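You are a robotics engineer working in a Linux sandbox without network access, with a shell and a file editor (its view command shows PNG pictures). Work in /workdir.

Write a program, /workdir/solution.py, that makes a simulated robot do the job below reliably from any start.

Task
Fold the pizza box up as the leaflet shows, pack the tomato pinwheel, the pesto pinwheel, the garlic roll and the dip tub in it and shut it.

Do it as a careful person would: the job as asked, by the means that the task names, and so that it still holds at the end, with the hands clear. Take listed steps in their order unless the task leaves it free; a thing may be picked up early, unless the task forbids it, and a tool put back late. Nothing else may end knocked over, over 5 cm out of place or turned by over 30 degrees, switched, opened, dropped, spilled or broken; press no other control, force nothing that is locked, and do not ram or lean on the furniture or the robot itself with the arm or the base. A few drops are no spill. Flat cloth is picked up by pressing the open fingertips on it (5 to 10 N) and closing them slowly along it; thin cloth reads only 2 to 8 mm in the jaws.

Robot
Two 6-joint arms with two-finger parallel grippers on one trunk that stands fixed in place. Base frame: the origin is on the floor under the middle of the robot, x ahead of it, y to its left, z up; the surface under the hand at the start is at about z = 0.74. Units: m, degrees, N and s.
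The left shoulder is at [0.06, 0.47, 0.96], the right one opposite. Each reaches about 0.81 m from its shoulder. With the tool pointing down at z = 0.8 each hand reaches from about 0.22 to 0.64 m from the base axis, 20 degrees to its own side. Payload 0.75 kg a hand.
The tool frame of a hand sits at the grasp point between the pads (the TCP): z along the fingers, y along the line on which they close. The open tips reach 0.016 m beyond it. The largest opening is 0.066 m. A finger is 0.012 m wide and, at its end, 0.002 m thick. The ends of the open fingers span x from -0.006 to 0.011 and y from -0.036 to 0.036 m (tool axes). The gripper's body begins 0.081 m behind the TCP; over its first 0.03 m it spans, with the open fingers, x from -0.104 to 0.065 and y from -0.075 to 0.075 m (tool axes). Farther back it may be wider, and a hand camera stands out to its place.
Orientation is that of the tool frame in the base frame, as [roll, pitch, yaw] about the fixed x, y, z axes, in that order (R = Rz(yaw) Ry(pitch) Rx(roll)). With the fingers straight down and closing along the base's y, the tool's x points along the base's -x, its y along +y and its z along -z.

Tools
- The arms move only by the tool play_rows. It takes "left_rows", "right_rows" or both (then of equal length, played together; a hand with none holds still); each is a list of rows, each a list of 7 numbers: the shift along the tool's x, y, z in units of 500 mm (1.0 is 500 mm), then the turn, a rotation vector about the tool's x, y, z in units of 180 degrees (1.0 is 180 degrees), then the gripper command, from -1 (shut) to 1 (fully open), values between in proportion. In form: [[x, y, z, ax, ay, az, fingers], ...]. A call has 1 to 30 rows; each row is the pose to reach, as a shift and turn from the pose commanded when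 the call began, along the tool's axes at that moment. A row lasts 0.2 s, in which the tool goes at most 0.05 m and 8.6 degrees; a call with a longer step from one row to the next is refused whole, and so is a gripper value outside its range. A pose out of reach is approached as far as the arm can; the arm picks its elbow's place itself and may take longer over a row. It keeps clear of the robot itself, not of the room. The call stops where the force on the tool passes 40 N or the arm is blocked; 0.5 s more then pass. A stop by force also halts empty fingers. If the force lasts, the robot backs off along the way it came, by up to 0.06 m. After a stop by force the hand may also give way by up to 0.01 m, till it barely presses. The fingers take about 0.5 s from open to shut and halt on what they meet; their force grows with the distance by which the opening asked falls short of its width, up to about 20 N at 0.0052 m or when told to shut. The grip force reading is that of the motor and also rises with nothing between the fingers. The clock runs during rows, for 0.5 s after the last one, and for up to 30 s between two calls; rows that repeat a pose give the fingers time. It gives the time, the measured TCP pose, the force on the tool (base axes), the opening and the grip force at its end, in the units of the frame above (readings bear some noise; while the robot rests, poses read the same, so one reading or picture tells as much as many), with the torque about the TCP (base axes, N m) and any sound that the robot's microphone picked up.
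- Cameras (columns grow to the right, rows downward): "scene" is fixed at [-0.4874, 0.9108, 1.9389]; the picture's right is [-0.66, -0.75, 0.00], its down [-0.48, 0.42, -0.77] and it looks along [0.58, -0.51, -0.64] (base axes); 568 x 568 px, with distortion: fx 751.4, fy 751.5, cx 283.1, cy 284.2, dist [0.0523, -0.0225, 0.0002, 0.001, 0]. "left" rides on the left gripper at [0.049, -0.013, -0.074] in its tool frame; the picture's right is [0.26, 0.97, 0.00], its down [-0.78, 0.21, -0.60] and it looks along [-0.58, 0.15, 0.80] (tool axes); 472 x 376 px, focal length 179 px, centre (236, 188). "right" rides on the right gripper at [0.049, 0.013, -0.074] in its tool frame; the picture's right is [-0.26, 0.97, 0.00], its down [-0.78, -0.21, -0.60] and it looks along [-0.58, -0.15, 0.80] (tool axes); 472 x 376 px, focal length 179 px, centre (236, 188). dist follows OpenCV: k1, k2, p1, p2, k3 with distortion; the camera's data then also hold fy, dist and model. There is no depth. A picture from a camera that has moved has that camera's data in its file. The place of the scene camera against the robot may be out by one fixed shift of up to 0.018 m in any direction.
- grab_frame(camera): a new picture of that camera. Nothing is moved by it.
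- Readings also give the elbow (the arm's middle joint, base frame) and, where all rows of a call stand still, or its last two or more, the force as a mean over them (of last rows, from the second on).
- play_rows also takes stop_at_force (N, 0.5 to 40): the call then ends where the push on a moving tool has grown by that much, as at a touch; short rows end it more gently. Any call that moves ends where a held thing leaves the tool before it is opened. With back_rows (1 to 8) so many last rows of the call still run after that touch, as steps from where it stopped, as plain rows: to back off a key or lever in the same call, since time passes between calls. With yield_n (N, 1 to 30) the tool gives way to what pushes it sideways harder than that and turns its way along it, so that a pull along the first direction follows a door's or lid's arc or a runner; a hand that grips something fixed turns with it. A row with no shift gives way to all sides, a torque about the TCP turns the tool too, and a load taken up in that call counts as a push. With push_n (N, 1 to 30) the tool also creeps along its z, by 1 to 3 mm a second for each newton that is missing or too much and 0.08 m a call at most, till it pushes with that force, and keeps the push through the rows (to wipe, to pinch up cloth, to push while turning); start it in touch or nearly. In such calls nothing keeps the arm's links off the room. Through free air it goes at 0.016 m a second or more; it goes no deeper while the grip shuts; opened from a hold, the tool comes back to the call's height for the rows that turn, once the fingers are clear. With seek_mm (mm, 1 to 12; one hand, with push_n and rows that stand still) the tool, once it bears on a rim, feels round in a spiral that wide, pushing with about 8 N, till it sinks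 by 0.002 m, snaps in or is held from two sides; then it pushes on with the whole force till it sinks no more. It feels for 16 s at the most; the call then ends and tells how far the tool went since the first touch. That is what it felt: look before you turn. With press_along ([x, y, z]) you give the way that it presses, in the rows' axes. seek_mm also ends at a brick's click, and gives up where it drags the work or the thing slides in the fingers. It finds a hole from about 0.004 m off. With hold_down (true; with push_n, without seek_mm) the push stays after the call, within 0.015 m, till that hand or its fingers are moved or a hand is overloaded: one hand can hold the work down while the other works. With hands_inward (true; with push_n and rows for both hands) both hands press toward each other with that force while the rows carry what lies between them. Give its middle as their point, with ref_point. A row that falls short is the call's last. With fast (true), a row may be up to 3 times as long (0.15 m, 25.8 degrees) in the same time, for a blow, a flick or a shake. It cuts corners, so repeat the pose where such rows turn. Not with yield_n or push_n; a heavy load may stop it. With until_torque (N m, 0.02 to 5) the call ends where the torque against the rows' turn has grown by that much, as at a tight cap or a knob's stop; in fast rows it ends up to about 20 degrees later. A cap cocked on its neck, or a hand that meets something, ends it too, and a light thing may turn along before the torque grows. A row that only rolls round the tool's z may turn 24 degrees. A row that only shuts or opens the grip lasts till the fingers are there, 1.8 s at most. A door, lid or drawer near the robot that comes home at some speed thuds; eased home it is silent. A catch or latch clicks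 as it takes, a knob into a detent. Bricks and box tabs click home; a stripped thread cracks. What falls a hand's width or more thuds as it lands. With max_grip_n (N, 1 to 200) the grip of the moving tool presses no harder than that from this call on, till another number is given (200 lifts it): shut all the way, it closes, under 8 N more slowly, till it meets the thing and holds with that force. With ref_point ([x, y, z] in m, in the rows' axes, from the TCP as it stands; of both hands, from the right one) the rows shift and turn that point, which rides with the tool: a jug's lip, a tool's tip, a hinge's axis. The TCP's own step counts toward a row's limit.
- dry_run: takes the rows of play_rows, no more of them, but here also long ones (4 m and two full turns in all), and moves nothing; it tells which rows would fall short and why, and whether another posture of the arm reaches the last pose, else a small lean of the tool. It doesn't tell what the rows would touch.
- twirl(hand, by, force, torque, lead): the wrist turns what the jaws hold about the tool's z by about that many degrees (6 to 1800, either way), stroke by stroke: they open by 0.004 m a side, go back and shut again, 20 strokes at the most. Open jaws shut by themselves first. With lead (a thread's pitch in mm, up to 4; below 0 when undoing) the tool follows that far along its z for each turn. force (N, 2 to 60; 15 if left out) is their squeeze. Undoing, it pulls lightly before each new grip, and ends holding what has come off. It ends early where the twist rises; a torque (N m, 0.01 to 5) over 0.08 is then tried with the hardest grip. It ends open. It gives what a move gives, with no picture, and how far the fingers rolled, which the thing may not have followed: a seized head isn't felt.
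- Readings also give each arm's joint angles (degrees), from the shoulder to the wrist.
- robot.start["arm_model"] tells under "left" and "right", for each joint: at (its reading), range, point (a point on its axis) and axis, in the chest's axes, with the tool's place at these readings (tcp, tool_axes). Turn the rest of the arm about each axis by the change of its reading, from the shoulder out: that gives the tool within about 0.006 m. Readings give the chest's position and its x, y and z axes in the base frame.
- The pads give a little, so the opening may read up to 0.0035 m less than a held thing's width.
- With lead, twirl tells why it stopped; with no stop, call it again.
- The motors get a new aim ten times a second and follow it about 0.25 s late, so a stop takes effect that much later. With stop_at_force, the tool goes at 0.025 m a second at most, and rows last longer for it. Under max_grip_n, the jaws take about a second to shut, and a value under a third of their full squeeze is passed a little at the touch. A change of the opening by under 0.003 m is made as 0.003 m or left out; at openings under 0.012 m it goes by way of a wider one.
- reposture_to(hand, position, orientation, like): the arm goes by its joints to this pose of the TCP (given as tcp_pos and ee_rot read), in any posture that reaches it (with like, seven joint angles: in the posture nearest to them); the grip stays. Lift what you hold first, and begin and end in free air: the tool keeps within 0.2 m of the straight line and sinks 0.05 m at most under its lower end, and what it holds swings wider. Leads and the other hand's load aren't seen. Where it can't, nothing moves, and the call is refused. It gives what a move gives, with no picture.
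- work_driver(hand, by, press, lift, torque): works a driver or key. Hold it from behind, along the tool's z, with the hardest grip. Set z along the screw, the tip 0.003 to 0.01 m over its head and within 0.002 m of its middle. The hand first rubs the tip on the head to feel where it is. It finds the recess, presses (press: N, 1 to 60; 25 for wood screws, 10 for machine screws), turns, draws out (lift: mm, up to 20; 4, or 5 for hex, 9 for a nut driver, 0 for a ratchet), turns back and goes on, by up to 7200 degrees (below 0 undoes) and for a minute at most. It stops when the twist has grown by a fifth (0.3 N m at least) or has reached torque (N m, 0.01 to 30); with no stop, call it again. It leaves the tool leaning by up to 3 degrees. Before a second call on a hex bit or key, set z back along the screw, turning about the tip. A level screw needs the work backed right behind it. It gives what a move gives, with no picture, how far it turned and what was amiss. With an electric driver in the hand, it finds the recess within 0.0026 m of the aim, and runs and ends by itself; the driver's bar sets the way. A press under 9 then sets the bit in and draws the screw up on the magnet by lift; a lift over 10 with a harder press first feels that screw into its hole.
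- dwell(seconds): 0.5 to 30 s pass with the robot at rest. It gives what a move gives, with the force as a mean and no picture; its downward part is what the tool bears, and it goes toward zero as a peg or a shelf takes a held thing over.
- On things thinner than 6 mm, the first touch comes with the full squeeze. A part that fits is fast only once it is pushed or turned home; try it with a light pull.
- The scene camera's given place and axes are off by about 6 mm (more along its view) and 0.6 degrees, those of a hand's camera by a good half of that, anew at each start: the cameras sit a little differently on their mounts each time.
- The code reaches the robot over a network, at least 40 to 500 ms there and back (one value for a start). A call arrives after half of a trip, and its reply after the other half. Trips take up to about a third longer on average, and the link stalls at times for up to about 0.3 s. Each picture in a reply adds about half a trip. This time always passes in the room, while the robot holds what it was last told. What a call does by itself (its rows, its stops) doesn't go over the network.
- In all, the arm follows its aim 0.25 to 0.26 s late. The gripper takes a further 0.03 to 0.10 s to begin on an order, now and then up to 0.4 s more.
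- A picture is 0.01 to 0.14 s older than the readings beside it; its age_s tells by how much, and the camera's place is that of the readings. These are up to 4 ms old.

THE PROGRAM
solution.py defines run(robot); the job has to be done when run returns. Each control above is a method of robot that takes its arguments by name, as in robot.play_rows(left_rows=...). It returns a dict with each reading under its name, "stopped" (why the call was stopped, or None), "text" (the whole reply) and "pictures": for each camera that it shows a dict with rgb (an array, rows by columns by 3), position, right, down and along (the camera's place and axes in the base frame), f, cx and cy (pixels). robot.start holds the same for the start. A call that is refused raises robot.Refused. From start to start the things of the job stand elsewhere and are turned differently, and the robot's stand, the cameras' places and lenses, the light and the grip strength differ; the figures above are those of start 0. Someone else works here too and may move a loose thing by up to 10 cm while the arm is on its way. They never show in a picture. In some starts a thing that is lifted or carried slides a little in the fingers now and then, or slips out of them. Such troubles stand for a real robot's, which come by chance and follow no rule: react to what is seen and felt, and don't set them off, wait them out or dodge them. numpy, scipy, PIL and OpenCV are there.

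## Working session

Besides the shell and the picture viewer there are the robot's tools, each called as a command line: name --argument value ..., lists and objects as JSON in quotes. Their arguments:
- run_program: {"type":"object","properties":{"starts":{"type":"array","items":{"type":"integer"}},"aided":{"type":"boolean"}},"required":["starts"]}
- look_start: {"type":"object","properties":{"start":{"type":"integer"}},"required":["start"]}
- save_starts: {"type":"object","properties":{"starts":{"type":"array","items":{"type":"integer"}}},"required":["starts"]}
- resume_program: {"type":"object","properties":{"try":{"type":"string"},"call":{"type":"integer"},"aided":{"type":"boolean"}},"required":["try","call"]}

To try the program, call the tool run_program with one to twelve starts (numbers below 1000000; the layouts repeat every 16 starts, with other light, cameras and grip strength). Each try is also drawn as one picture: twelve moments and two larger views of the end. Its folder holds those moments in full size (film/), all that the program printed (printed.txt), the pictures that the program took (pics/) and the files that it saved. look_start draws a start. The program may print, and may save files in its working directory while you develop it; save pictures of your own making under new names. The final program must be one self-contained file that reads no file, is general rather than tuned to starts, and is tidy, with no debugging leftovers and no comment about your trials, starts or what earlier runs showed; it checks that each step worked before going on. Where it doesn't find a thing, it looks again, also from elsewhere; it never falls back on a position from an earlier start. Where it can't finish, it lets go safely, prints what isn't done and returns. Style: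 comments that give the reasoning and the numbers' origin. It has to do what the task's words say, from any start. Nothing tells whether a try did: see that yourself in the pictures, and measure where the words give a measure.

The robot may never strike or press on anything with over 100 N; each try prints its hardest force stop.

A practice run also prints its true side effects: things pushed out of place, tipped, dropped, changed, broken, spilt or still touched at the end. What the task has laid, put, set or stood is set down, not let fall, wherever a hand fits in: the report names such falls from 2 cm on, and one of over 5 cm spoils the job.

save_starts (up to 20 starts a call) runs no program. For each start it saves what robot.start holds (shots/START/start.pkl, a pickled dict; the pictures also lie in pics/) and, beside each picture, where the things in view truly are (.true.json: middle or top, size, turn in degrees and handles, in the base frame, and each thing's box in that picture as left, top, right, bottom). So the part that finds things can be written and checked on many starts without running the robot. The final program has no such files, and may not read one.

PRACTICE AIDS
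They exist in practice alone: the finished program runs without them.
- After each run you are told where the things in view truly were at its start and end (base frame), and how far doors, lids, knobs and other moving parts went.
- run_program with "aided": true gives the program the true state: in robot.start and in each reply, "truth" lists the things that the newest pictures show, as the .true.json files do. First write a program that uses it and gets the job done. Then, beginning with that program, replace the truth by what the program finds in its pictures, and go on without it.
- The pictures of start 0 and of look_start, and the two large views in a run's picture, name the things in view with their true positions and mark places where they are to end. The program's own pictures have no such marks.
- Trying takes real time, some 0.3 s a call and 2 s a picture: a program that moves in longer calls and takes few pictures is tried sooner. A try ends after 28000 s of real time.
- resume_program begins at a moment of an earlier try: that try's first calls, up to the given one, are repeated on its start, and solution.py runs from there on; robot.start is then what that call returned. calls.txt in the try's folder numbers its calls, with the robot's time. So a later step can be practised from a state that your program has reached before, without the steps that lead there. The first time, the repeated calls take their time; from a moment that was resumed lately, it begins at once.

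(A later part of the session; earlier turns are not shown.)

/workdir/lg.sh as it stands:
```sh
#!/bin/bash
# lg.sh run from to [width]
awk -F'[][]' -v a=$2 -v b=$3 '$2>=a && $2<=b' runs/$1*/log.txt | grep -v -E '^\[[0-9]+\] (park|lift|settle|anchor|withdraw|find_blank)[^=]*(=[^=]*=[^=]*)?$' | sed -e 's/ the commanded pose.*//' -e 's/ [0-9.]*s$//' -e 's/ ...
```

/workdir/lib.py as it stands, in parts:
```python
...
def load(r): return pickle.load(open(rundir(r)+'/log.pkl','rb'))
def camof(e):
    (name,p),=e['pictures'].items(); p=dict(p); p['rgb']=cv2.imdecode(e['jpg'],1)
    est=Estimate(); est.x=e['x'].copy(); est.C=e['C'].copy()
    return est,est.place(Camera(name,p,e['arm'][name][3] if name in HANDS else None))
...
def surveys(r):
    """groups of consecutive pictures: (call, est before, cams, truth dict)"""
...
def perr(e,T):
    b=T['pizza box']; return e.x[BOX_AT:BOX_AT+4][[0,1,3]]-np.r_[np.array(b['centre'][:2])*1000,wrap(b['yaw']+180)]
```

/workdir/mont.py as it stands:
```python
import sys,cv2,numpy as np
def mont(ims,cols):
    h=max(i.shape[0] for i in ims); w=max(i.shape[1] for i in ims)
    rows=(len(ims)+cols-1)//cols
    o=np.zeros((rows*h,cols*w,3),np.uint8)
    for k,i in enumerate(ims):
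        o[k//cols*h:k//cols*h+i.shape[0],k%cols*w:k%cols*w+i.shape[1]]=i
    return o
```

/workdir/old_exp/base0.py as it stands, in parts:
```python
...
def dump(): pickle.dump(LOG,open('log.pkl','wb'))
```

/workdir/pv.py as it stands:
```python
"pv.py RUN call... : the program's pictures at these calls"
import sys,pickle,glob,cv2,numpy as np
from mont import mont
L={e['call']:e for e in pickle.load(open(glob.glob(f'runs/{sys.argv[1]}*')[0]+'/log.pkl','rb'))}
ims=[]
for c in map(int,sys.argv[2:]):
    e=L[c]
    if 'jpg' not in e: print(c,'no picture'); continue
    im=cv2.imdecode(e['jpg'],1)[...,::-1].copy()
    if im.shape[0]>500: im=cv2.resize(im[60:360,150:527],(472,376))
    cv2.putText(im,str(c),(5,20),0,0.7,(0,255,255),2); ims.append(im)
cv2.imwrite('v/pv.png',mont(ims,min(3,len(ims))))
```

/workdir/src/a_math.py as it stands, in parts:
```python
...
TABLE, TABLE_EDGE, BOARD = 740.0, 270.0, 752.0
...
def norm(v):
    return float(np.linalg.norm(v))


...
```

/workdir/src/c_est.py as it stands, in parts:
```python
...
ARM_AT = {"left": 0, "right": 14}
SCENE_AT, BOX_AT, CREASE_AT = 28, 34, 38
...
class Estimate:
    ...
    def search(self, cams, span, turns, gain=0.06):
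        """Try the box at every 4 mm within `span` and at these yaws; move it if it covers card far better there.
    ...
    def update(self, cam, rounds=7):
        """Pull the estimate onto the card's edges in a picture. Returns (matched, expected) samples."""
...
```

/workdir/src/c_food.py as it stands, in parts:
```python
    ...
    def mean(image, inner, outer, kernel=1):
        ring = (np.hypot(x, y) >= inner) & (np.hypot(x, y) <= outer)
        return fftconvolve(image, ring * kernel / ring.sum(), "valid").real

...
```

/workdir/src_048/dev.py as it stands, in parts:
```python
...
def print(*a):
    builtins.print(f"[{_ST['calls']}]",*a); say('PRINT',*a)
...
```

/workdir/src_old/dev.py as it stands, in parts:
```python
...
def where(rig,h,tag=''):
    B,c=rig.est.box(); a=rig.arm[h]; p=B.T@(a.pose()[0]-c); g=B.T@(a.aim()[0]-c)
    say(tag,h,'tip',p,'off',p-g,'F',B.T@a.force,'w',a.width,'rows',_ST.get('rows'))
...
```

View /workdir/v/pv.png

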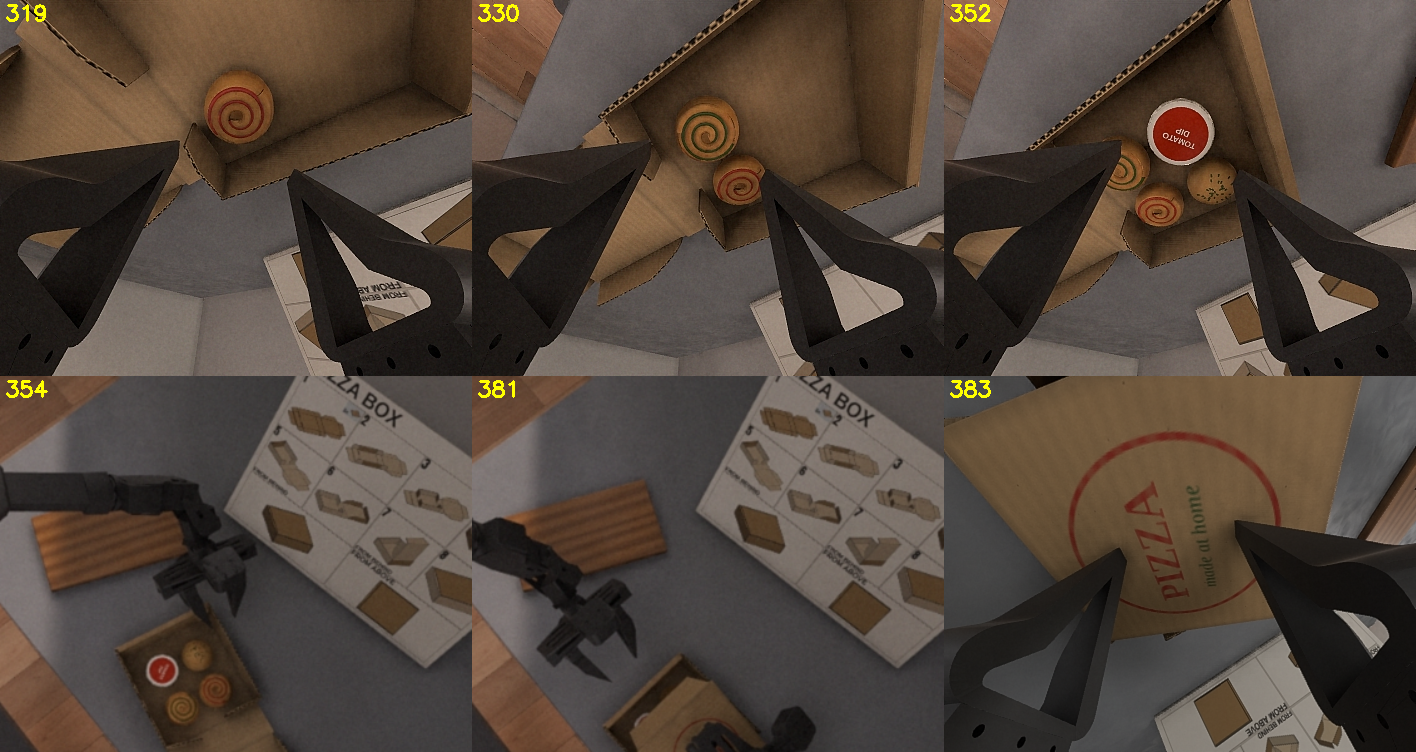

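```bash
cd /workdir && for s in 46 47; do ./lg.sh 059_start$s 0 125 170 | grep -E 'pizza|PRINT|found'; done; grep -h -E 'PRINT|food .* None' runs/059*/log.txt | head -30; for d in runs/059* runs/056*; do echo $d; grep -E 'pizza=' $d/log.txt | head -3 | cut -c1-80; done 2>&1 | grep -v '^\[0\]' | head -50
```

```text
[1] anchor<withdraw pizza=[425,-42,741,21] 
[45] PRINT finding the blank: the blank has been moved
[74] PRINT finding the blank: the blank's outline doesn't fit
[121]    found est [422.3 -39.5  20.9] err [-2.7  2.5 -0.1]  [-0.4  0.2  0.   2.1  1.2 -0.8  0.  -0.  -2.   0.5 -0.2  0.2  0.4  0.2  0.2 -0.1  0.2  0.4 -0.2 -3.4 -0.   0.
[1] anchor<withdraw pizza=[462,-59,741,-8] 
[45] PRINT finding the blank: the blank has been moved
[92]    found est [454.2 -56.3  -7. ] err [-7.8  2.7  1. ]  [ 0.6 -0.   0.2 -0.2  2.7 -2.7  0.  -0.   2.9 -0.6  0.3 -0.  -0.   0.1  1.1  0.1  0.2 -1.9  0.9 -3.6 -0.  -0. 
[99] drag<far_side l29 w=0.0 F=15 r29 w=0.0 F=8 pizza=[374,-35,741,2] 
[110] drag<far_side l8 w=0.0 F=14 r8 w=0.0 F=14 pizza=[361,-27,741,7] 
[117] far_side r10 w=0.0 F=7 pizza=[356,-27,768,7] 
[118] get_under<far_side l11 w=65.7 F=12 pizza=[358,-27,762,7] near=-7 
[119] far_side r7 w=0.0 F=9 pizza=[355,-27,749,7] near=-2 
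[402] PRINT The box is folded, packed and shut.
[340]    food dip tub None err None
[391] PRINT The box is folded, packed and shut.
[413] PRINT shutting the lid: the flap doesn't go in
[480] PRINT shutting the lid: the flap doesn't go in
[501] PRINT shutting the lid: stopped in row 13 (right hand): the force on the tool passed its limit at 40 N (the readings are from after the stop); the commanded pose is now the measured one
[531] PRINT shutting the lid: the box has been moved
[535] PRINT Not done: shutting the lid
[401] PRINT The box is folded, packed and shut.
[392] PRINT The box is folded, packed and shut.
[379] PRINT The box is folded, packed and shut.
[45] PRINT finding the blank: the blank has been moved
[74] PRINT finding the blank: the blank's outline doesn't fit
[465] PRINT The box is folded, packed and shut.
[45] PRINT finding the blank: the blank has been moved
[447] PRINT The box is folded, packed and shut.
runs/059_start40
[1] anchor<withdraw pizza=[450,-45,741,-30] tomat=[393,277,764,0] pesto=[457,337
[52] drag<far_side l30 w=0.0 F=16 r30 w=0.0 F=13 pizza=[404,-26,741,-10] 
[53] drag<far_side l12 w=0.0 F=15 r12 w=0.0 F=12 pizza=[383,-16,741,-2] 
runs/059_start41
[1] anchor<withdraw pizza=[394,-40,741,-14] tomat=[487,240,764,0] pesto=[543,307
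[52] drag<far_side l23 w=0.0 F=15 r23 w=0.0 F=14 pizza=[363,-26,741,3] 
[63] drag<far_side l8 w=0.0 F=13 r8 w=0.0 F=13 pizza=[354,-29,741,7] 
runs/059_start42
[1] anchor<withdraw pizza=[412,-52,741,18] tomat=[396,335,764,0] pesto=[476,371,
[52] drag<far_side l18 w=0.0 F=15 r18 w=0.0 F=7 pizza=[358,-30,741,12] 
[63] drag<far_side l6 w=0.0 F=18 r6 w=0.0 F=11 pizza=[354,-24,741,9] 
runs/059_start43
[1] anchor<withdraw pizza=[499,-12,741,-13] tomat=[391,284,764,0] pesto=[464,333
[52] drag<far_side l30 w=0.0 F=13 r30 w=0.0 F=9 pizza=[404,-24,741,-3] 
[53] drag<far_side l10 w=0.0 F=13 r10 w=0.0 F=8 pizza=[375,-26,741,0] 
runs/059_start44
[1] anchor<withdraw pizza=[436,-10,741,-10] tomat=[328,251,764,0] pesto=[387,316
[52] drag<far_side l28 w=0.0 F=11 r28 w=0.0 F=8 pizza=[374,-27,741,-1] 
[63] drag<far_side l11 w=0.0 F=13 r11 w=0.0 F=11 pizza=[360,-26,741,6] 
runs/059_start45
[1] anchor<withdraw pizza=[416,-17,741,8] tomat=[354,251,764,0] pesto=[406,321,7
[52] drag<far_side l14 w=0.0 F=10 r14 w=0.0 F=10 pizza=[356,-30,741,8] 
[59] far_side r10 w=0.0 F=8 pizza=[353,-29,764,8] 
runs/059_start46
[1] anchor<withdraw pizza=[425,-42,741,21] tomat=[379,229,764,0] pesto=[439,294,
[128] drag<far_side l22 w=0.0 F=16 r22 w=0.0 F=8 pizza=[361,-35,741,14] 
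[139] drag<far_side l7 w=0.0 F=17 r7 w=0.0 F=11 pizza=[351,-27,741,9] 
runs/059_start47
[1] anchor<withdraw pizza=[462,-59,741,-8] tomat=[397,281,764,0] pesto=[471,328,
[99] drag<far_side l29 w=0.0 F=15 r29 w=0.0 F=8 pizza=[374,-35,741,2] 
[110] drag<far_side l8 w=0.0 F=14 r8 w=0.0 F=14 pizza=[361,-27,741,7] 
runs/056_start33
[1] anchor<withdraw pizza=[445,-38,741,-10] tomat=[370,253,764,0] pesto=[404,334
[52] drag<far_side l27 w=0.0 F=12 r27 w=0.0 F=9 pizza=[381,-31,741,-1] 
[63] drag<far_side l11 w=0.0 F=13 r11 w=0.0 F=15 pizza=[371,-26,741,3] 
runs/056_start35
[1] anchor<withdraw pizza=[412,-2,741,-29] tomat=[387,252,764,0] pesto=[449,314,
[52] drag<far_side l30 w=0.0 F=11 r30 w=0.0 F=16 pizza=[378,-22,741,-5] 
[53] drag<far_side l4 w=0.0 F=12 r4 w=0.0 F=15 pizza=[374,-25,741,-2] 
runs/056_start38
[1] anchor<withdraw pizza=[475,-66,741,16] tomat=[419,239,764,0] pesto=[482,299,
[52] drag<far_side l27 w=0.0 F=13 r27 w=0.0 F=11 pizza=[368,-39,741,10] 
[63] drag<far_side l6 w=0.0 F=13 r6 w=0.0 F=11 pizza=[350,-33,741,8] 
runs/056_start39
[1] anchor<withdraw pizza=[430,-8,741,-39] tomat=[336,286,764,0] pesto=[394,352,
[52] drag<far_side l30 w=0.0 F=12 r30 w=0.0 F=16 pizza=[400,-17,741,-19] 
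[53] drag<far_side l13 w=0.0 F=11 r13 w=0.0 F=19 pizza=[392,-17,741,-10] 
```

```bash
cd /workdir && cat lib.py | head -40; ./lg.sh 059_start46 44 80 120 | head -50
```

```text
import glob,pickle,sys,json
_g=glob
for _f in sorted(_g.glob('/workdir/src/[a-y]_*.py')): exec(compile(open(_f).read(),_f,'exec'))
from mont import mont
np.set_printoptions(precision=1, suppress=True, linewidth=220)
def rundir(r): return sorted(_g.glob(f'/workdir/runs/{r}*'))[0]
def load(r): return pickle.load(open(rundir(r)+'/log.pkl','rb'))
def camof(e):
    (name,p),=e['pictures'].items(); p=dict(p); p['rgb']=cv2.imdecode(e['jpg'],1)
    est=Estimate(); est.x=e['x'].copy(); est.C=e['C'].copy()
    return est,est.place(Camera(name,p,e['arm'][name][3] if name in HANDS else None))
SHORT={'right side':'near','left side':'far','right front ear':'near front ear','left front ear':'far front ear','right back ear':'near back ear','left back ear':'far back ear','front wall':'front','wall top':'top','inner wall':'inner','back wall':'back','lid':'lid','lid flap':'flap','right lid wing':'near wing','left lid wing':'far wing'}
def surveys(r):
    """groups of consecutive pictures: (call, est before, cams, truth dict)"""
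    L=load(r); T={}; out=[]; grp=[]
    for e in L+[{}]:
        if 'jpg' not in e and grp:
            est=camof(grp[0])[0]; cams=[]
            for g in grp:
                c=est.place(camof(g)[1]); cams.append(c)
                for h in HANDS:
                    if h!=c.name: c.hide(balls(h,g['arm'][h][3],g[h+'_grip_width']*1000 if h+'_grip_width' in g else 66))
            out.append((grp[0]['call'],est,cams,dict(T))); grp=[]
        for t in e.get('truth',[]) or []:
            n=t['name'].replace('pizza box ',''); T[SHORT.get(n,n)]=t
        if 'jpg' in e: grp.append(e)
    return out
def perr(e,T):
    b=T['pizza box']; return e.x[BOX_AT:BOX_AT+4][[0,1,3]]-np.r_[np.array(b['centre'][:2])*1000,wrap(b['yaw']+180)]
[45] PRINT finding the blank: the blank has been moved
[74] PRINT finding the blank: the blank's outline doesn't fit
```

```bash
cd /workdir && cat > t7.py <<'E'
"replay find_blank from the logged pictures"
from lib import *
L=load(sys.argv[1]); a,b=int(sys.argv[2]),int(sys.argv[3])
T={}
for e in L:
    for t in e.get('truth',[]) or []: T[t['name']]=t
    if 'jpg' in e and a<=e['call']<=b:
        est,cam=camof(e); before=perr(est,T)
        m=est.update(cam) if cam.name!='scene' else None
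        print(e['call'],cam.name,before,perr(est,T),m,est.x[ARM_AT.get(cam.name,28):][:14])
E
OMP_NUM_THREADS=1 python3 t7.py 059_start46 1 76; python3 pv.py 059_start46 52 53 54 57 59 61
```

```text
7 scene [ 45.  42. -21.] [ 45.  42. -21.] None [  0.   0.   0.   0.   0.   0. 470.   0. 740.   0.   0.   0.   0.   0.]
8 left [ 45.  42. -21.] [ 43.5  32.8 -20. ] (6, 82) [ 0.1  0.   0.   1.   0.   0.2  0.   0.   0.   0.1  0.1 -0.   0.  -0. ]
9 right [ 45.  42. -21.] [ 41.4  35.  -19.4] (35, 197) [-0.  -0.  -0.   0.7 -0.1  2.2 -0.  -0.  -0.   0.1  0.  -0.  -0.   0. ]
10 scene [ 5. -6.  0.] [ 5. -6.  0.] None [  0.   0.   0.   0.   0.   0. 430. -48. 740.  21.   0.   0.   0.   0.]
12 right [ 5. -6.  0.] [ 0.7 -2.8 -2.1] (197, 265) [-0.3  0.1 -0.   0.4 -0.3 -1.8  0.  -0.   0.1 -0.4  0.4 -0.  -0.1 -0. ]
14 right [-1.4  3.2 -2.6] [-0.6  1.5 -0.1] (226, 276) [-0.2 -0.   0.1  0.4 -0.1 -3.5 -0.   0.  -3.7  1.7  1.  -0.1 -0.1 -0. ]
16 right [-0.6  1.5 -0.1] [ 0.2  1.  -0.1] (215, 250) [-0.1 -0.   0.1  0.3 -0.2 -3.5 -0.   0.  -3.6  1.5  0.9 -0.1 -0.1  0.1]
18 right [ 0.2  1.  -0.1] [-0.3  0.4 -0.3] (132, 159) [-0.1 -0.   0.2  0.3 -0.2 -3.4 -0.   0.  -3.5  1.5  0.9 -0.1 -0.1  0.1]
20 right [-0.3  0.4 -0.3] [-0.4  0.4 -0.2] (94, 108) [-0.1 -0.1  0.2  0.3 -0.2 -3.4 -0.   0.  -3.5  1.4  0.9 -0.1 -0.1  0.1]
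22 right [-0.4  0.4 -0.2] [-0.2  0.4 -0.3] (87, 90) [-0.1 -0.1  0.2  0.3 -0.2 -3.4 -0.   0.  -3.5  1.4  0.9 -0.1 -0.1  0.1]
24 right [-0.2  0.4 -0.3] [-0.5  0.2 -0.3] (134, 168) [-0.1 -0.1  0.1  0.3 -0.1 -3.4 -0.   0.  -3.4  1.3  0.9 -0.1 -0.1  0.2]
26 right [-0.5  0.2 -0.3] [-0.8 -0.3 -0.4] (121, 122) [-0.1 -0.1  0.2  0.3 -0.1 -3.3 -0.   0.1 -3.2  1.4  0.9 -0.1 -0.1  0.1]
29 left [-0.8 -0.3 -0.4] [-4.   2.8  0. ] (258, 322) [-0.3  0.1  0.1  1.7  0.9 -0.5  0.   0.  -0.9 -0.3 -1.  -0.1  0.4  0. ]
31 left [-3.3  2.2 -0.1] [-3.5  2.3 -0. ] (261, 339) [-0.4  0.   0.1  1.7  1.1 -0.6  0.   0.  -1.8  1.5  0.2 -0.1  0.4  0. ]
33 left [-3.5  2.3 -0. ] [-3.4  2.7 -0.1] (133, 185) [-0.4  0.1 -0.   2.   1.3 -0.8  0.   0.  -1.6  1.1  0.3  0.2  0.2  0.1]
35 left [-3.4  2.7 -0.1] [-2.6  2.4 -0.2] (233, 249) [-0.4  0.2 -0.   2.1  1.3 -0.6  0.  -0.  -1.8  1.1  0.2  0.2  0.3  0.1]
37 left [-2.6  2.4 -0.2] [-2.5  2.3 -0.2] (226, 250) [-0.3  0.2 -0.   2.1  1.3 -0.6  0.  -0.  -1.9  1.   0.1  0.2  0.3  0.2]
39 left [-2.5  2.3 -0.2] [-2.6  2.3 -0.2] (157, 174) [-0.3  0.2 -0.   2.1  1.3 -0.6  0.  -0.  -1.9  1.   0.2  0.2  0.3  0.2]
41 left [-2.6  2.3 -0.2] [-2.6  2.2 -0.2] (247, 346) [-0.3  0.1 -0.1  2.1  1.3 -0.7  0.  -0.  -1.9  0.8  0.2  0.2  0.4  0.2]
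43 left [-2.6  2.2 -0.2] [-2.8  2.4 -0.2] (132, 163) [-0.4  0.1 -0.   2.1  1.3 -0.8  0.  -0.  -1.9  0.8  0.2  0.2  0.4  0.3]
45 scene [-2.8  2.4 -0.2] [-2.8  2.4 -0.2] None [  0.    0.    0.    0.    0.    0.  422.2 -39.6 739.9  20.8   0.    0.    0.   -0. ]
52 scene [ 45.  42. -21.] [ 45.  42. -21.] None [  0.   0.   0.   0.   0.   0. 470.   0. 740.   0.   0.   0.   0.   0.]
53 left [ 45.  42. -21.] [ 43.   47.4 -19.3] (26, 355) [-0.1  0.4  0.3  1.5  0.4  2.5  0.   0.1 -0.  -0.   0.5 -0.   0.2  0. ]
54 right [ 45.  42. -21.] [ 25.3  33.9 -20.1] (45, 401) [-0.2 -0.1 -0.1 -0.1 -0.2  2.5 -0.  -0.  -0.2 -0.1 -0.  -0.  -0.   0. ]
57 scene [  1. -10.   0.] [  1. -10.   0.] None [  0.   0.   0.   0.   0.   0. 426. -52. 740.  21.   0.   0.   0.   0.]
59 right [  1. -10.   0.] [ 0.1 -4.2 -2. ] (188, 262) [-0.2  0.   0.   0.3 -0.2 -1.7  0.   0.   0.4 -0.3  0.3 -0.  -0.1 -0. ]
61 right [-74.3  93.4   9.7] [-75.   94.8   8.4] (8, 234) [-0.1  0.   0.  -0.2  0.1  1.8  0.   0.  -3.8  2.   1.   0.   0.   0. ]
63 right [-75.   94.8   8.4] [-77.5  95.3   8.8] (18, 227) [-0.1  0.   0.1 -0.1  0.2  1.1  0.   0.  -3.8  2.   1.  -0.  -0.2  0. ]
65 right [-77.5  95.3   8.8] [-82.  97.  10.] (18, 278) [-0.3  0.1  0.   0.3 -0.1 -0.5  0.   0.  -3.8  2.   1.  -0.2 -0.  -0. ]
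67 right [-82.  97.  10.] [-78.9  95.9  10. ] (10, 191) [-0.2  0.1  0.   0.  -0.3 -0.2  0.   0.  -3.8  1.9  1.  -0.  -0.   0. ]
69 right [-78.9  95.9  10. ] [-77.5  95.3  10.1] (3, 117) [-0.2  0.1 -0.  -0.1 -0.3 -0.1  0.   0.  -3.7  1.9  1.   0.  -0.   0. ]
71 right [-77.5  95.3  10.1] [-77.6  95.4  10. ] (0, 271) [-0.2  0.1 -0.  -0.1 -0.3 -0.   0.   0.  -3.7  1.9  1.   0.  -0.   0.1]
73 right [-77.6  95.4  10. ] [-77.6  95.6  10.1] (6, 110) [-0.2  0.1 -0.  -0.1 -0.3 -0.1  0.   0.  -3.7  1.8  1.   0.  -0.   0.1]
```

View /workdir/v/pv.png

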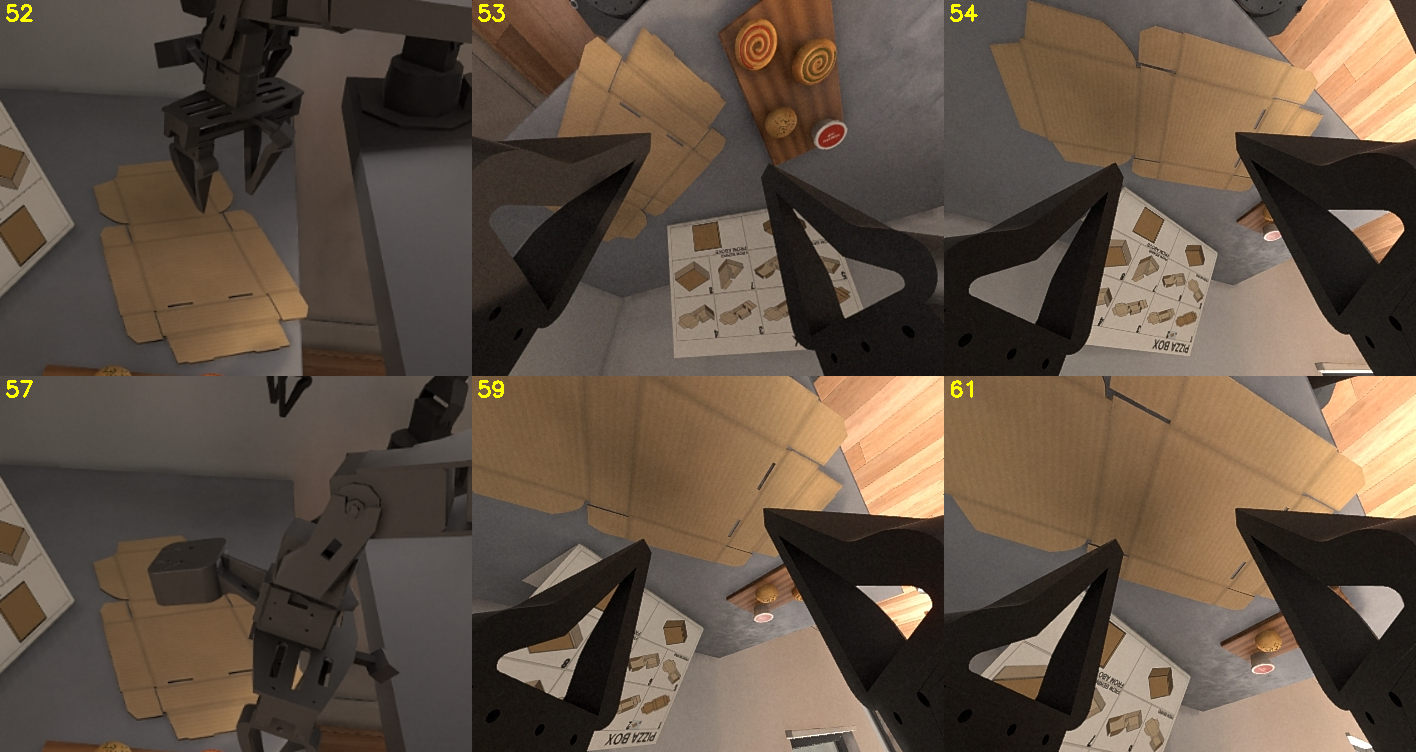

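```bash
cd /workdir && cat > t8.py <<'E'
"margins of the search in all logged surveys, for weights of what is seen beyond the table's edge"
from lib import *
from multiprocessing import Pool
def floor(cam):
    h,w=cam.card.shape; v,u=np.mgrid[:h,:w]
    d=np.dstack([(u-cam.centre[0])/cam.f[0],(v-cam.centre[1])/cam.f[1],np.ones((h,w))])@cam.R.T
    return (d[...,2]>-0.01)|(cam.p[0]+d[...,0]*(TABLE-cam.p[2])/np.minimum(d[...,2],-0.01)<TABLE_EDGE)
def one(r):
    out=[]
    for call,est,cams,T in surveys(r):
        if len(cams)!=3 or call<46 or 'pizza box' not in T or abs(perr(est,T)).max()>12: continue
        row=[]
        cards=[c.card.copy() for c in cams]; F=[floor(c) for c in cams]
        for wgt in (1,0.4,0):
            for c,k,f in zip(cams,cards,F): c.card=np.where(f&(k>0),wgt*k,k).astype(np.float32)
            e=deepcopy(est); s0=e.search(cams,4,(),gain=9)[1]
            e=deepcopy(est); s=e.search(cams,120,np.arange(-30,31,6),gain=-9)[1]
            # and after a true move of 60 mm
            g=deepcopy(est); g.x[BOX_AT:BOX_AT+2]+=(45,-40); g.search(cams,120,np.arange(-30,31,6))
            row+=[s-s0,norm(perr(e,T)[:2]),norm(perr(g,T)[:2])]
        out.append((r,call,*row))
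    return out
if __name__=='__main__':
    runs=[d.split('/')[-1] for a in sys.argv[1:] for d in sorted(glob.glob(f'runs/{a}*'))]
    R=sum(Pool(8).map(one,runs),[]); pickle.dump(R,open('v/t8.pkl','wb'))
    A=np.array([r[2:] for r in R]); np.set_printoptions(precision=3)
    print(len(A))
    for k in range(3):
        a=A[:,3*k:3*k+3]; print('weight',(1,.4,0)[k],'gain pct',np.percentile(a[:,0],[50,90,99,100]),'jumps',(a[:,0]>.06).sum(),'far jumps',((a[:,0]>.03)&(a[:,1]>20)).sum(),'after move err',np.percentile(a[:,2],[50,90,99,100]),(a[:,2]>20).sum())
    for r in R:
        if r[2]>.04 or r[5]>.04 or r[7]>25: print(r[0],r[1],np.array(r[2:]))
E
nproc; time OMP_NUM_THREADS=1 python3 t8.py 056 059 | head -50
```

```text
2
Still running in the background as job /tmp/bash_jobs.1000/4ee657462e00 (pid 7920).
```

```bash
cd /workdir && kill -- -$(cat /tmp/bash_jobs.1000/4ee657462e00/pid); sed -i 's/Pool(8)/Pool(2)/; s/for call,est,cams,T in surveys(r):/for call,est,cams,T in surveys(r)[::3]:/' t8.py; time OMP_NUM_THREADS=1 OPENBLAS_NUM_THREADS=1 timeout 500 python3 t8.py 059_start46 059_start42 059_start47 059_start41 | head -50
```

```text
52
weight 1 gain pct [0.    0.002 0.121 0.204] jumps 1 far jumps 0 after move err [ 5.252  8.864 14.767 17.598] 0
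weight 0.4 gain pct [0.    0.001 0.117 0.206] jumps 1 far jumps 0 after move err [ 5.252  8.54  14.767 17.598] 0
weight 0 gain pct [0.    0.002 0.115 0.207] jumps 1 far jumps 0 after move err [ 5.29   8.514 14.767 17.598] 0
059_start46 130 [0.204 3.705 5.374 0.206 3.705 5.374 0.207 3.705 5.374]
059_start47 134 [ 0.04  15.128 17.598  0.032 10.598 17.598  0.027 10.598 17.598]
real	0m53.427s
user	1m30.816s
sys	0m4.911s
```

```bash
cd /workdir && OMP_NUM_THREADS=1 python3 t7.py 059_start47 10 92 | cut -c1-150; grep -h 'found est' runs/05[5-9]*/log.txt | cut -c1-70
```

```text
10 scene [-16. -13.   2.] [-16. -13.   2.] None [  0.   0.   0.   0.   0.   0. 446. -72. 740.  -6.   0.   0.   0.   0.]
12 right [-16. -13.   2.] [-6.7 -2.5 -0.3] (235, 279) [ 0.1 -0.1  0.2 -2.1  0.7 -3.3 -0.   0.   0.9  0.2 -0.9  0.1  0.1 -0. ]
14 right [ 2.5 -7.8 -2.9] [ 0.9 -5.4 -0.7] (228, 275) [ 0.1 -0.1  0.1 -2.1  0.7 -3.  -0.   0.   0.5 -8.  -0.6  0.1  0.2 -0. ]
16 right [ 0.9 -5.4 -0.7] [ 0.8 -5.4 -0.1] (239, 280) [ 0.1 -0.   0.1 -2.   0.8 -3.6 -0.   0.   0.7 -8.  -0.6  0.2  0.1 -0. ]
18 right [ 0.8 -5.4 -0.1] [ 0.4 -4.2  0.7] (136, 182) [ 0.  -0.   0.2 -1.9  0.6 -4.5 -0.   0.   0.8 -8.1 -0.8  0.1  0.2 -0. ]
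20 right [ 0.4 -4.2  0.7] [-0.1 -4.2  0.5] (131, 152) [ 0.   0.   0.2 -1.9  0.7 -4.3 -0.   0.   1.1 -7.9 -1.   0.1  0.2 -0.1]
22 right [-0.1 -4.2  0.5] [-0.1 -4.4  0.4] (96, 119) [ 0.   0.   0.2 -1.9  0.7 -4.1 -0.  -0.   1.2 -7.9 -1.   0.1  0.2 -0.1]
24 right [-0.1 -4.4  0.4] [-0.5 -4.4  0.3] (136, 172) [ 0.   0.   0.3 -1.9  0.7 -4.  -0.  -0.   1.4 -7.9 -1.   0.1  0.2 -0.1]
26 right [-0.5 -4.4  0.3] [-0.6 -4.7  0.2] (82, 130) [ 0.   0.   0.3 -1.9  0.7 -3.9 -0.  -0.   1.4 -7.8 -1.   0.1  0.2 -0.1]
29 left [-0.6 -4.7  0.2] [-0.9 -4.4  0.3] (225, 346) [ 0.2  0.2  0.3  0.6  0.7 -2.2  0.   0.  -0.1  0.2 -0.3 -0.   0.2 -0. ]
31 left [-1.5 -3.7  0.3] [-4.2 -1.   0.7] (226, 331) [ 0.2  0.   0.3  0.4  1.3 -2.7 -0.   0.1  2.  -0.2  0.6 -0.   0.4 -0. ]
33 left [-4.2 -1.   0.7] [-5.9  1.4  0.9] (132, 172) [ 0.5  0.   0.1 -0.   2.3 -2.7 -0.   0.   1.9 -0.9  0.8 -0.2  0.   0.2]
35 left [-5.9  1.4  0.9] [-6.8  2.1  1. ] (243, 322) [ 0.5 -0.   0.1 -0.1  2.5 -2.7 -0.   0.   2.3 -0.7  0.8 -0.1  0.   0.1]
37 left [-6.8  2.1  1. ] [-6.8  2.4  1. ] (250, 261) [ 0.6  0.   0.1 -0.1  2.7 -2.6 -0.  -0.   2.5 -0.6  0.7 -0.1  0.   0.1]
39 left [-6.8  2.4  1. ] [-6.7  2.6  1. ] (134, 152) [ 0.6  0.   0.  -0.1  2.7 -2.6  0.  -0.   2.5 -0.7  0.8 -0.1 -0.   0.1]
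41 left [-6.7  2.6  1. ] [-6.9  2.8  1. ] (247, 317) [ 0.6  0.   0.  -0.1  2.8 -2.6  0.  -0.   2.6 -0.7  0.7 -0.1 -0.   0.1]
43 left [-6.9  2.8  1. ] [-6.9  2.9  1. ] (89, 119) [ 0.6  0.   0.  -0.1  2.8 -2.6  0.  -0.   2.7 -0.7  0.7 -0.  -0.   0.1]
45 scene [-6.9  2.9  1. ] [-6.9  2.9  1. ] None [  0.    0.    0.    0.    0.    0.  455.1 -56.1 739.8  -7.    0.    0.    0.    0. ]
52 scene [ 8. 59.  8.] [ 8. 59.  8.] None [  0.   0.   0.   0.   0.   0. 470.   0. 740.   0.   0.   0.   0.   0.]
53 left [ 8. 59.  8.] [22.2 47.2  1.3] (149, 371) [ 0.2  0.3  0.4  2.6  0.6 -4.4  0.   0.1  0.2 -0.   0.2 -0.1  0.2 -0. ]
54 right [ 8. 59.  8.] [-5.8 48.2  1.6] (143, 361) [ 0.2  0.  -0.  -0.9 -0.  -5.8  0.  -0.  -0.2 -0.   0.   0.   0.  -0.1]
57 scene [ -8. -13.  -4.] [ -8. -13.  -4.] None [  0.   0.   0.   0.   0.   0. 454. -72. 740. -12.   0.   0.   0.   0.]
59 right [ -8. -13.  -4.] [-2.8 -7.  -3.6] (238, 277) [-0.1 -0.1  0.2 -2.7  0.7 -0.1 -0.   0.   0.5  0.  -0.9  0.1  0.2  0. ]
61 right [ 3.6 -9.2 -2.7] [ 2.1 -6.9 -0.4] (231, 275) [-0.  -0.1  0.2 -2.1  0.7 -3.4 -0.   0.   0.8 -8.7 -0.8  0.1  0.2 -0. ]
63 right [ 2.1 -6.9 -0.4] [ 1.4 -6.7  0.1] (239, 289) [-0.1 -0.1  0.2 -2.   0.8 -3.9 -0.   0.   0.8 -8.6 -0.8  0.1  0.1 -0.1]
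65 right [ 1.4 -6.7  0.1] [ 1.1 -5.8  0.6] (136, 183) [-0.1 -0.1  0.2 -1.9  0.7 -4.4 -0.   0.   1.  -8.6 -1.   0.1  0.2 -0.1]
67 right [ 1.1 -5.8  0.6] [ 0.6 -5.7  0.4] (134, 152) [-0.1  0.   0.3 -1.9  0.8 -4.2 -0.   0.   1.2 -8.4 -1.2  0.   0.1 -0.1]
69 right [ 0.6 -5.7  0.4] [ 0.4 -6.   0.3] (97, 117) [-0.1  0.   0.3 -1.9  0.8 -4.  -0.  -0.   1.4 -8.4 -1.1  0.1  0.2 -0.2]
71 right [ 0.4 -6.   0.3] [ 0.2 -5.9  0.1] (139, 171) [-0.1  0.   0.3 -1.9  0.8 -3.9 -0.  -0.   1.5 -8.3 -1.1  0.1  0.2 -0.2]
73 right [ 0.2 -5.9  0.1] [ 0.1 -6.1  0.1] (78, 122) [-0.1  0.   0.3 -1.9  0.8 -3.8 -0.  -0.   1.5 -8.2 -1.1  0.1  0.2 -0.2]
76 left [ 0.1 -6.1  0.1] [-1.2 -4.8  0.3] (229, 345) [ 0.2  0.3  0.3  0.7  0.8 -2.4  0.   0.  -0.3  0.1 -0.4 -0.   0.3 -0. ]
78 left [-2.1 -3.8  0.4] [-5.1 -0.8  0.8] (226, 332) [ 0.2  0.   0.2  0.2  1.4 -2.7 -0.   0.   2.2  0.   0.1 -0.1  0.4 -0. ]
80 left [-5.1 -0.8  0.8] [-6.7  1.4  1. ] (137, 179) [ 0.5  0.   0.1 -0.1  2.4 -2.8 -0.   0.   2.1 -0.7  0.2 -0.1  0.   0.3]
82 left [-6.7  1.4  1. ] [-7.3  2.   1.1] (244, 316) [ 0.5 -0.   0.1 -0.1  2.5 -2.8  0.   0.   2.4 -0.5  0.3 -0.1  0.   0.2]
84 left [-7.3  2.   1.1] [-7.2  2.2  1.1] (253, 266) [ 0.5  0.1  0.1 -0.2  2.7 -2.7  0.  -0.   2.6 -0.4  0.3 -0.   0.   0.1]
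86 left [-7.2  2.2  1.1] [-7.1  2.4  1. ] (133, 152) [ 0.6  0.   0.  -0.1  2.7 -2.6  0.  -0.   2.6 -0.5  0.3 -0.1 -0.   0.1]
88 left [-7.1  2.4  1. ] [-7.6  2.9  1.1] (268, 321) [ 0.6 -0.1  0.2 -0.2  2.7 -2.7  0.  -0.   2.8 -0.6  0.2 -0.  -0.   0.2]
90 left [-7.6  2.9  1.1] [-7.6  3.   1.1] (92, 127) [ 0.6 -0.1  0.2 -0.2  2.7 -2.7  0.  -0.   2.9 -0.6  0.2 -0.  -0.   0.1]
92 scene [-7.6  3.   1.1] [-7.6  3.   1.1] None [  0.    0.    0.    0.    0.    0.  454.4 -56.  739.8  -6.9   0.    0.    0.    0. ]
[45]    found est [444.5 -35.4 -10. ] err [-0.5  2.6  0. ]  [ -0.2   0
[45]    found est [411.2   0.8 -29.3] err [-0.8  2.8 -0.3]  [ 0.4  0.1
[45]    found est [476.5  -9.6  22.4] err [-0.5 -2.6  0.4]  [-0.1 -0. 
[45]    found est [413.8 -42.3   8.9] err [ 4.8 -1.3 -0.1]  [-0.8 -0. 
[45]    found est [478.6 -55.1  18.5] err [2.6 4.9 0.5]  [-0.2  0.2  0
[45]    found est [449.3 -18.6  10.8] err [0.3 1.4 0.8]  [ 0.4 -0.  -0
[45]    found est [443.  -34.9 -10. ] err [-2.   3.1  0. ]  [-0.3  0.2
[45]    found est [410.8   0.5 -29.2] err [-1.2  2.5 -0.2]  [ 0.5  0. 
[45]    found est [473.3 -63.1  16.3] err [-1.7  2.9  0.3]  [-1.1  0.3
[45]    found est [431.  -10.9 -39.2] err [ 1.  -2.9 -0.2]  [ 0.6 -0.6
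[45]    found est [451.5 -51.8 -30.9] err [ 1.5 -6.8 -0.9]  [-0.5  0.2
[45]    found est [398.6 -38.9 -14.2] err [ 4.6  1.1 -0.2]  [ 0.9  0.4
[45]    found est [408.6 -54.7  17.2] err [-3.4 -2.7 -0.8]  [-1.9  0.4
[45]    found est [502.9 -17.7 -12.8] err [ 3.9 -5.7  0.2]  [  0.6  -0
[45]    found est [437.9 -11.  -10. ] err [ 1.9 -1.  -0. ]  [-0.6 -0.1
[45]    found est [418.  -17.2   8.4] err [ 2.  -0.2  0.4]  [-0.2  0.2
[121]    found est [422.3 -39.5  20.9] err [-2.7  2.5 -0.1]  [-0.4  0.
[92]    found est [454.2 -56.3  -7. ] err [-7.8  2.7  1. ]  [ 0.6 -0. 
```

```bash
cd /workdir && cat > t9.py <<'E'
import pickle,glob,sys,numpy as np,re
np.set_printoptions(precision=2,suppress=True,linewidth=200)
A=[];S=[]
for a in sys.argv[1:]:
  for d in sorted(glob.glob(f'runs/{a}*')):
    ck=pickle.load(open(d+'/ck.pkl','rb'))
    k=[k for k in ck if 'raising' in k]
    if not k: continue
    e=pickle.loads(ck[k[0]][1])['est']; x=e['x']; A+=[x[:14],x[14:28]]; S.append(x[28:34])
A=np.array(A); print(len(A)); print('mean',A.mean(0)); print('rms ',np.sqrt((A**2).mean(0))); print('max ',abs(A).max(0)); print('post',np.sqrt(np.diag(e['C']))[:14]); print('scene',np.sqrt((np.array(S)**2).mean(0)))
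E
python3 t9.py 055 056 059
```

```text
36
mean [ 0.15  0.28 -0.22 -0.26  0.    0.43 -0.   -0.03 -0.88 -0.13  0.62 -0.1   0.24  0.08]
rms  [0.77 0.38 0.32 2.15 1.18 2.32 0.01 0.05 2.71 2.61 3.21 0.25 0.3  0.2 ]
max  [1.86 0.83 0.61 4.08 2.66 4.84 0.03 0.11 6.15 7.83 9.19 0.49 0.73 0.45]
post [0.08 0.24 0.27 0.07 0.09 0.36 0.02 0.07 0.31 0.38 0.44 0.06 0.07 0.35]
scene [9.6  5.71 5.95 0.53 0.38 0.51]
```

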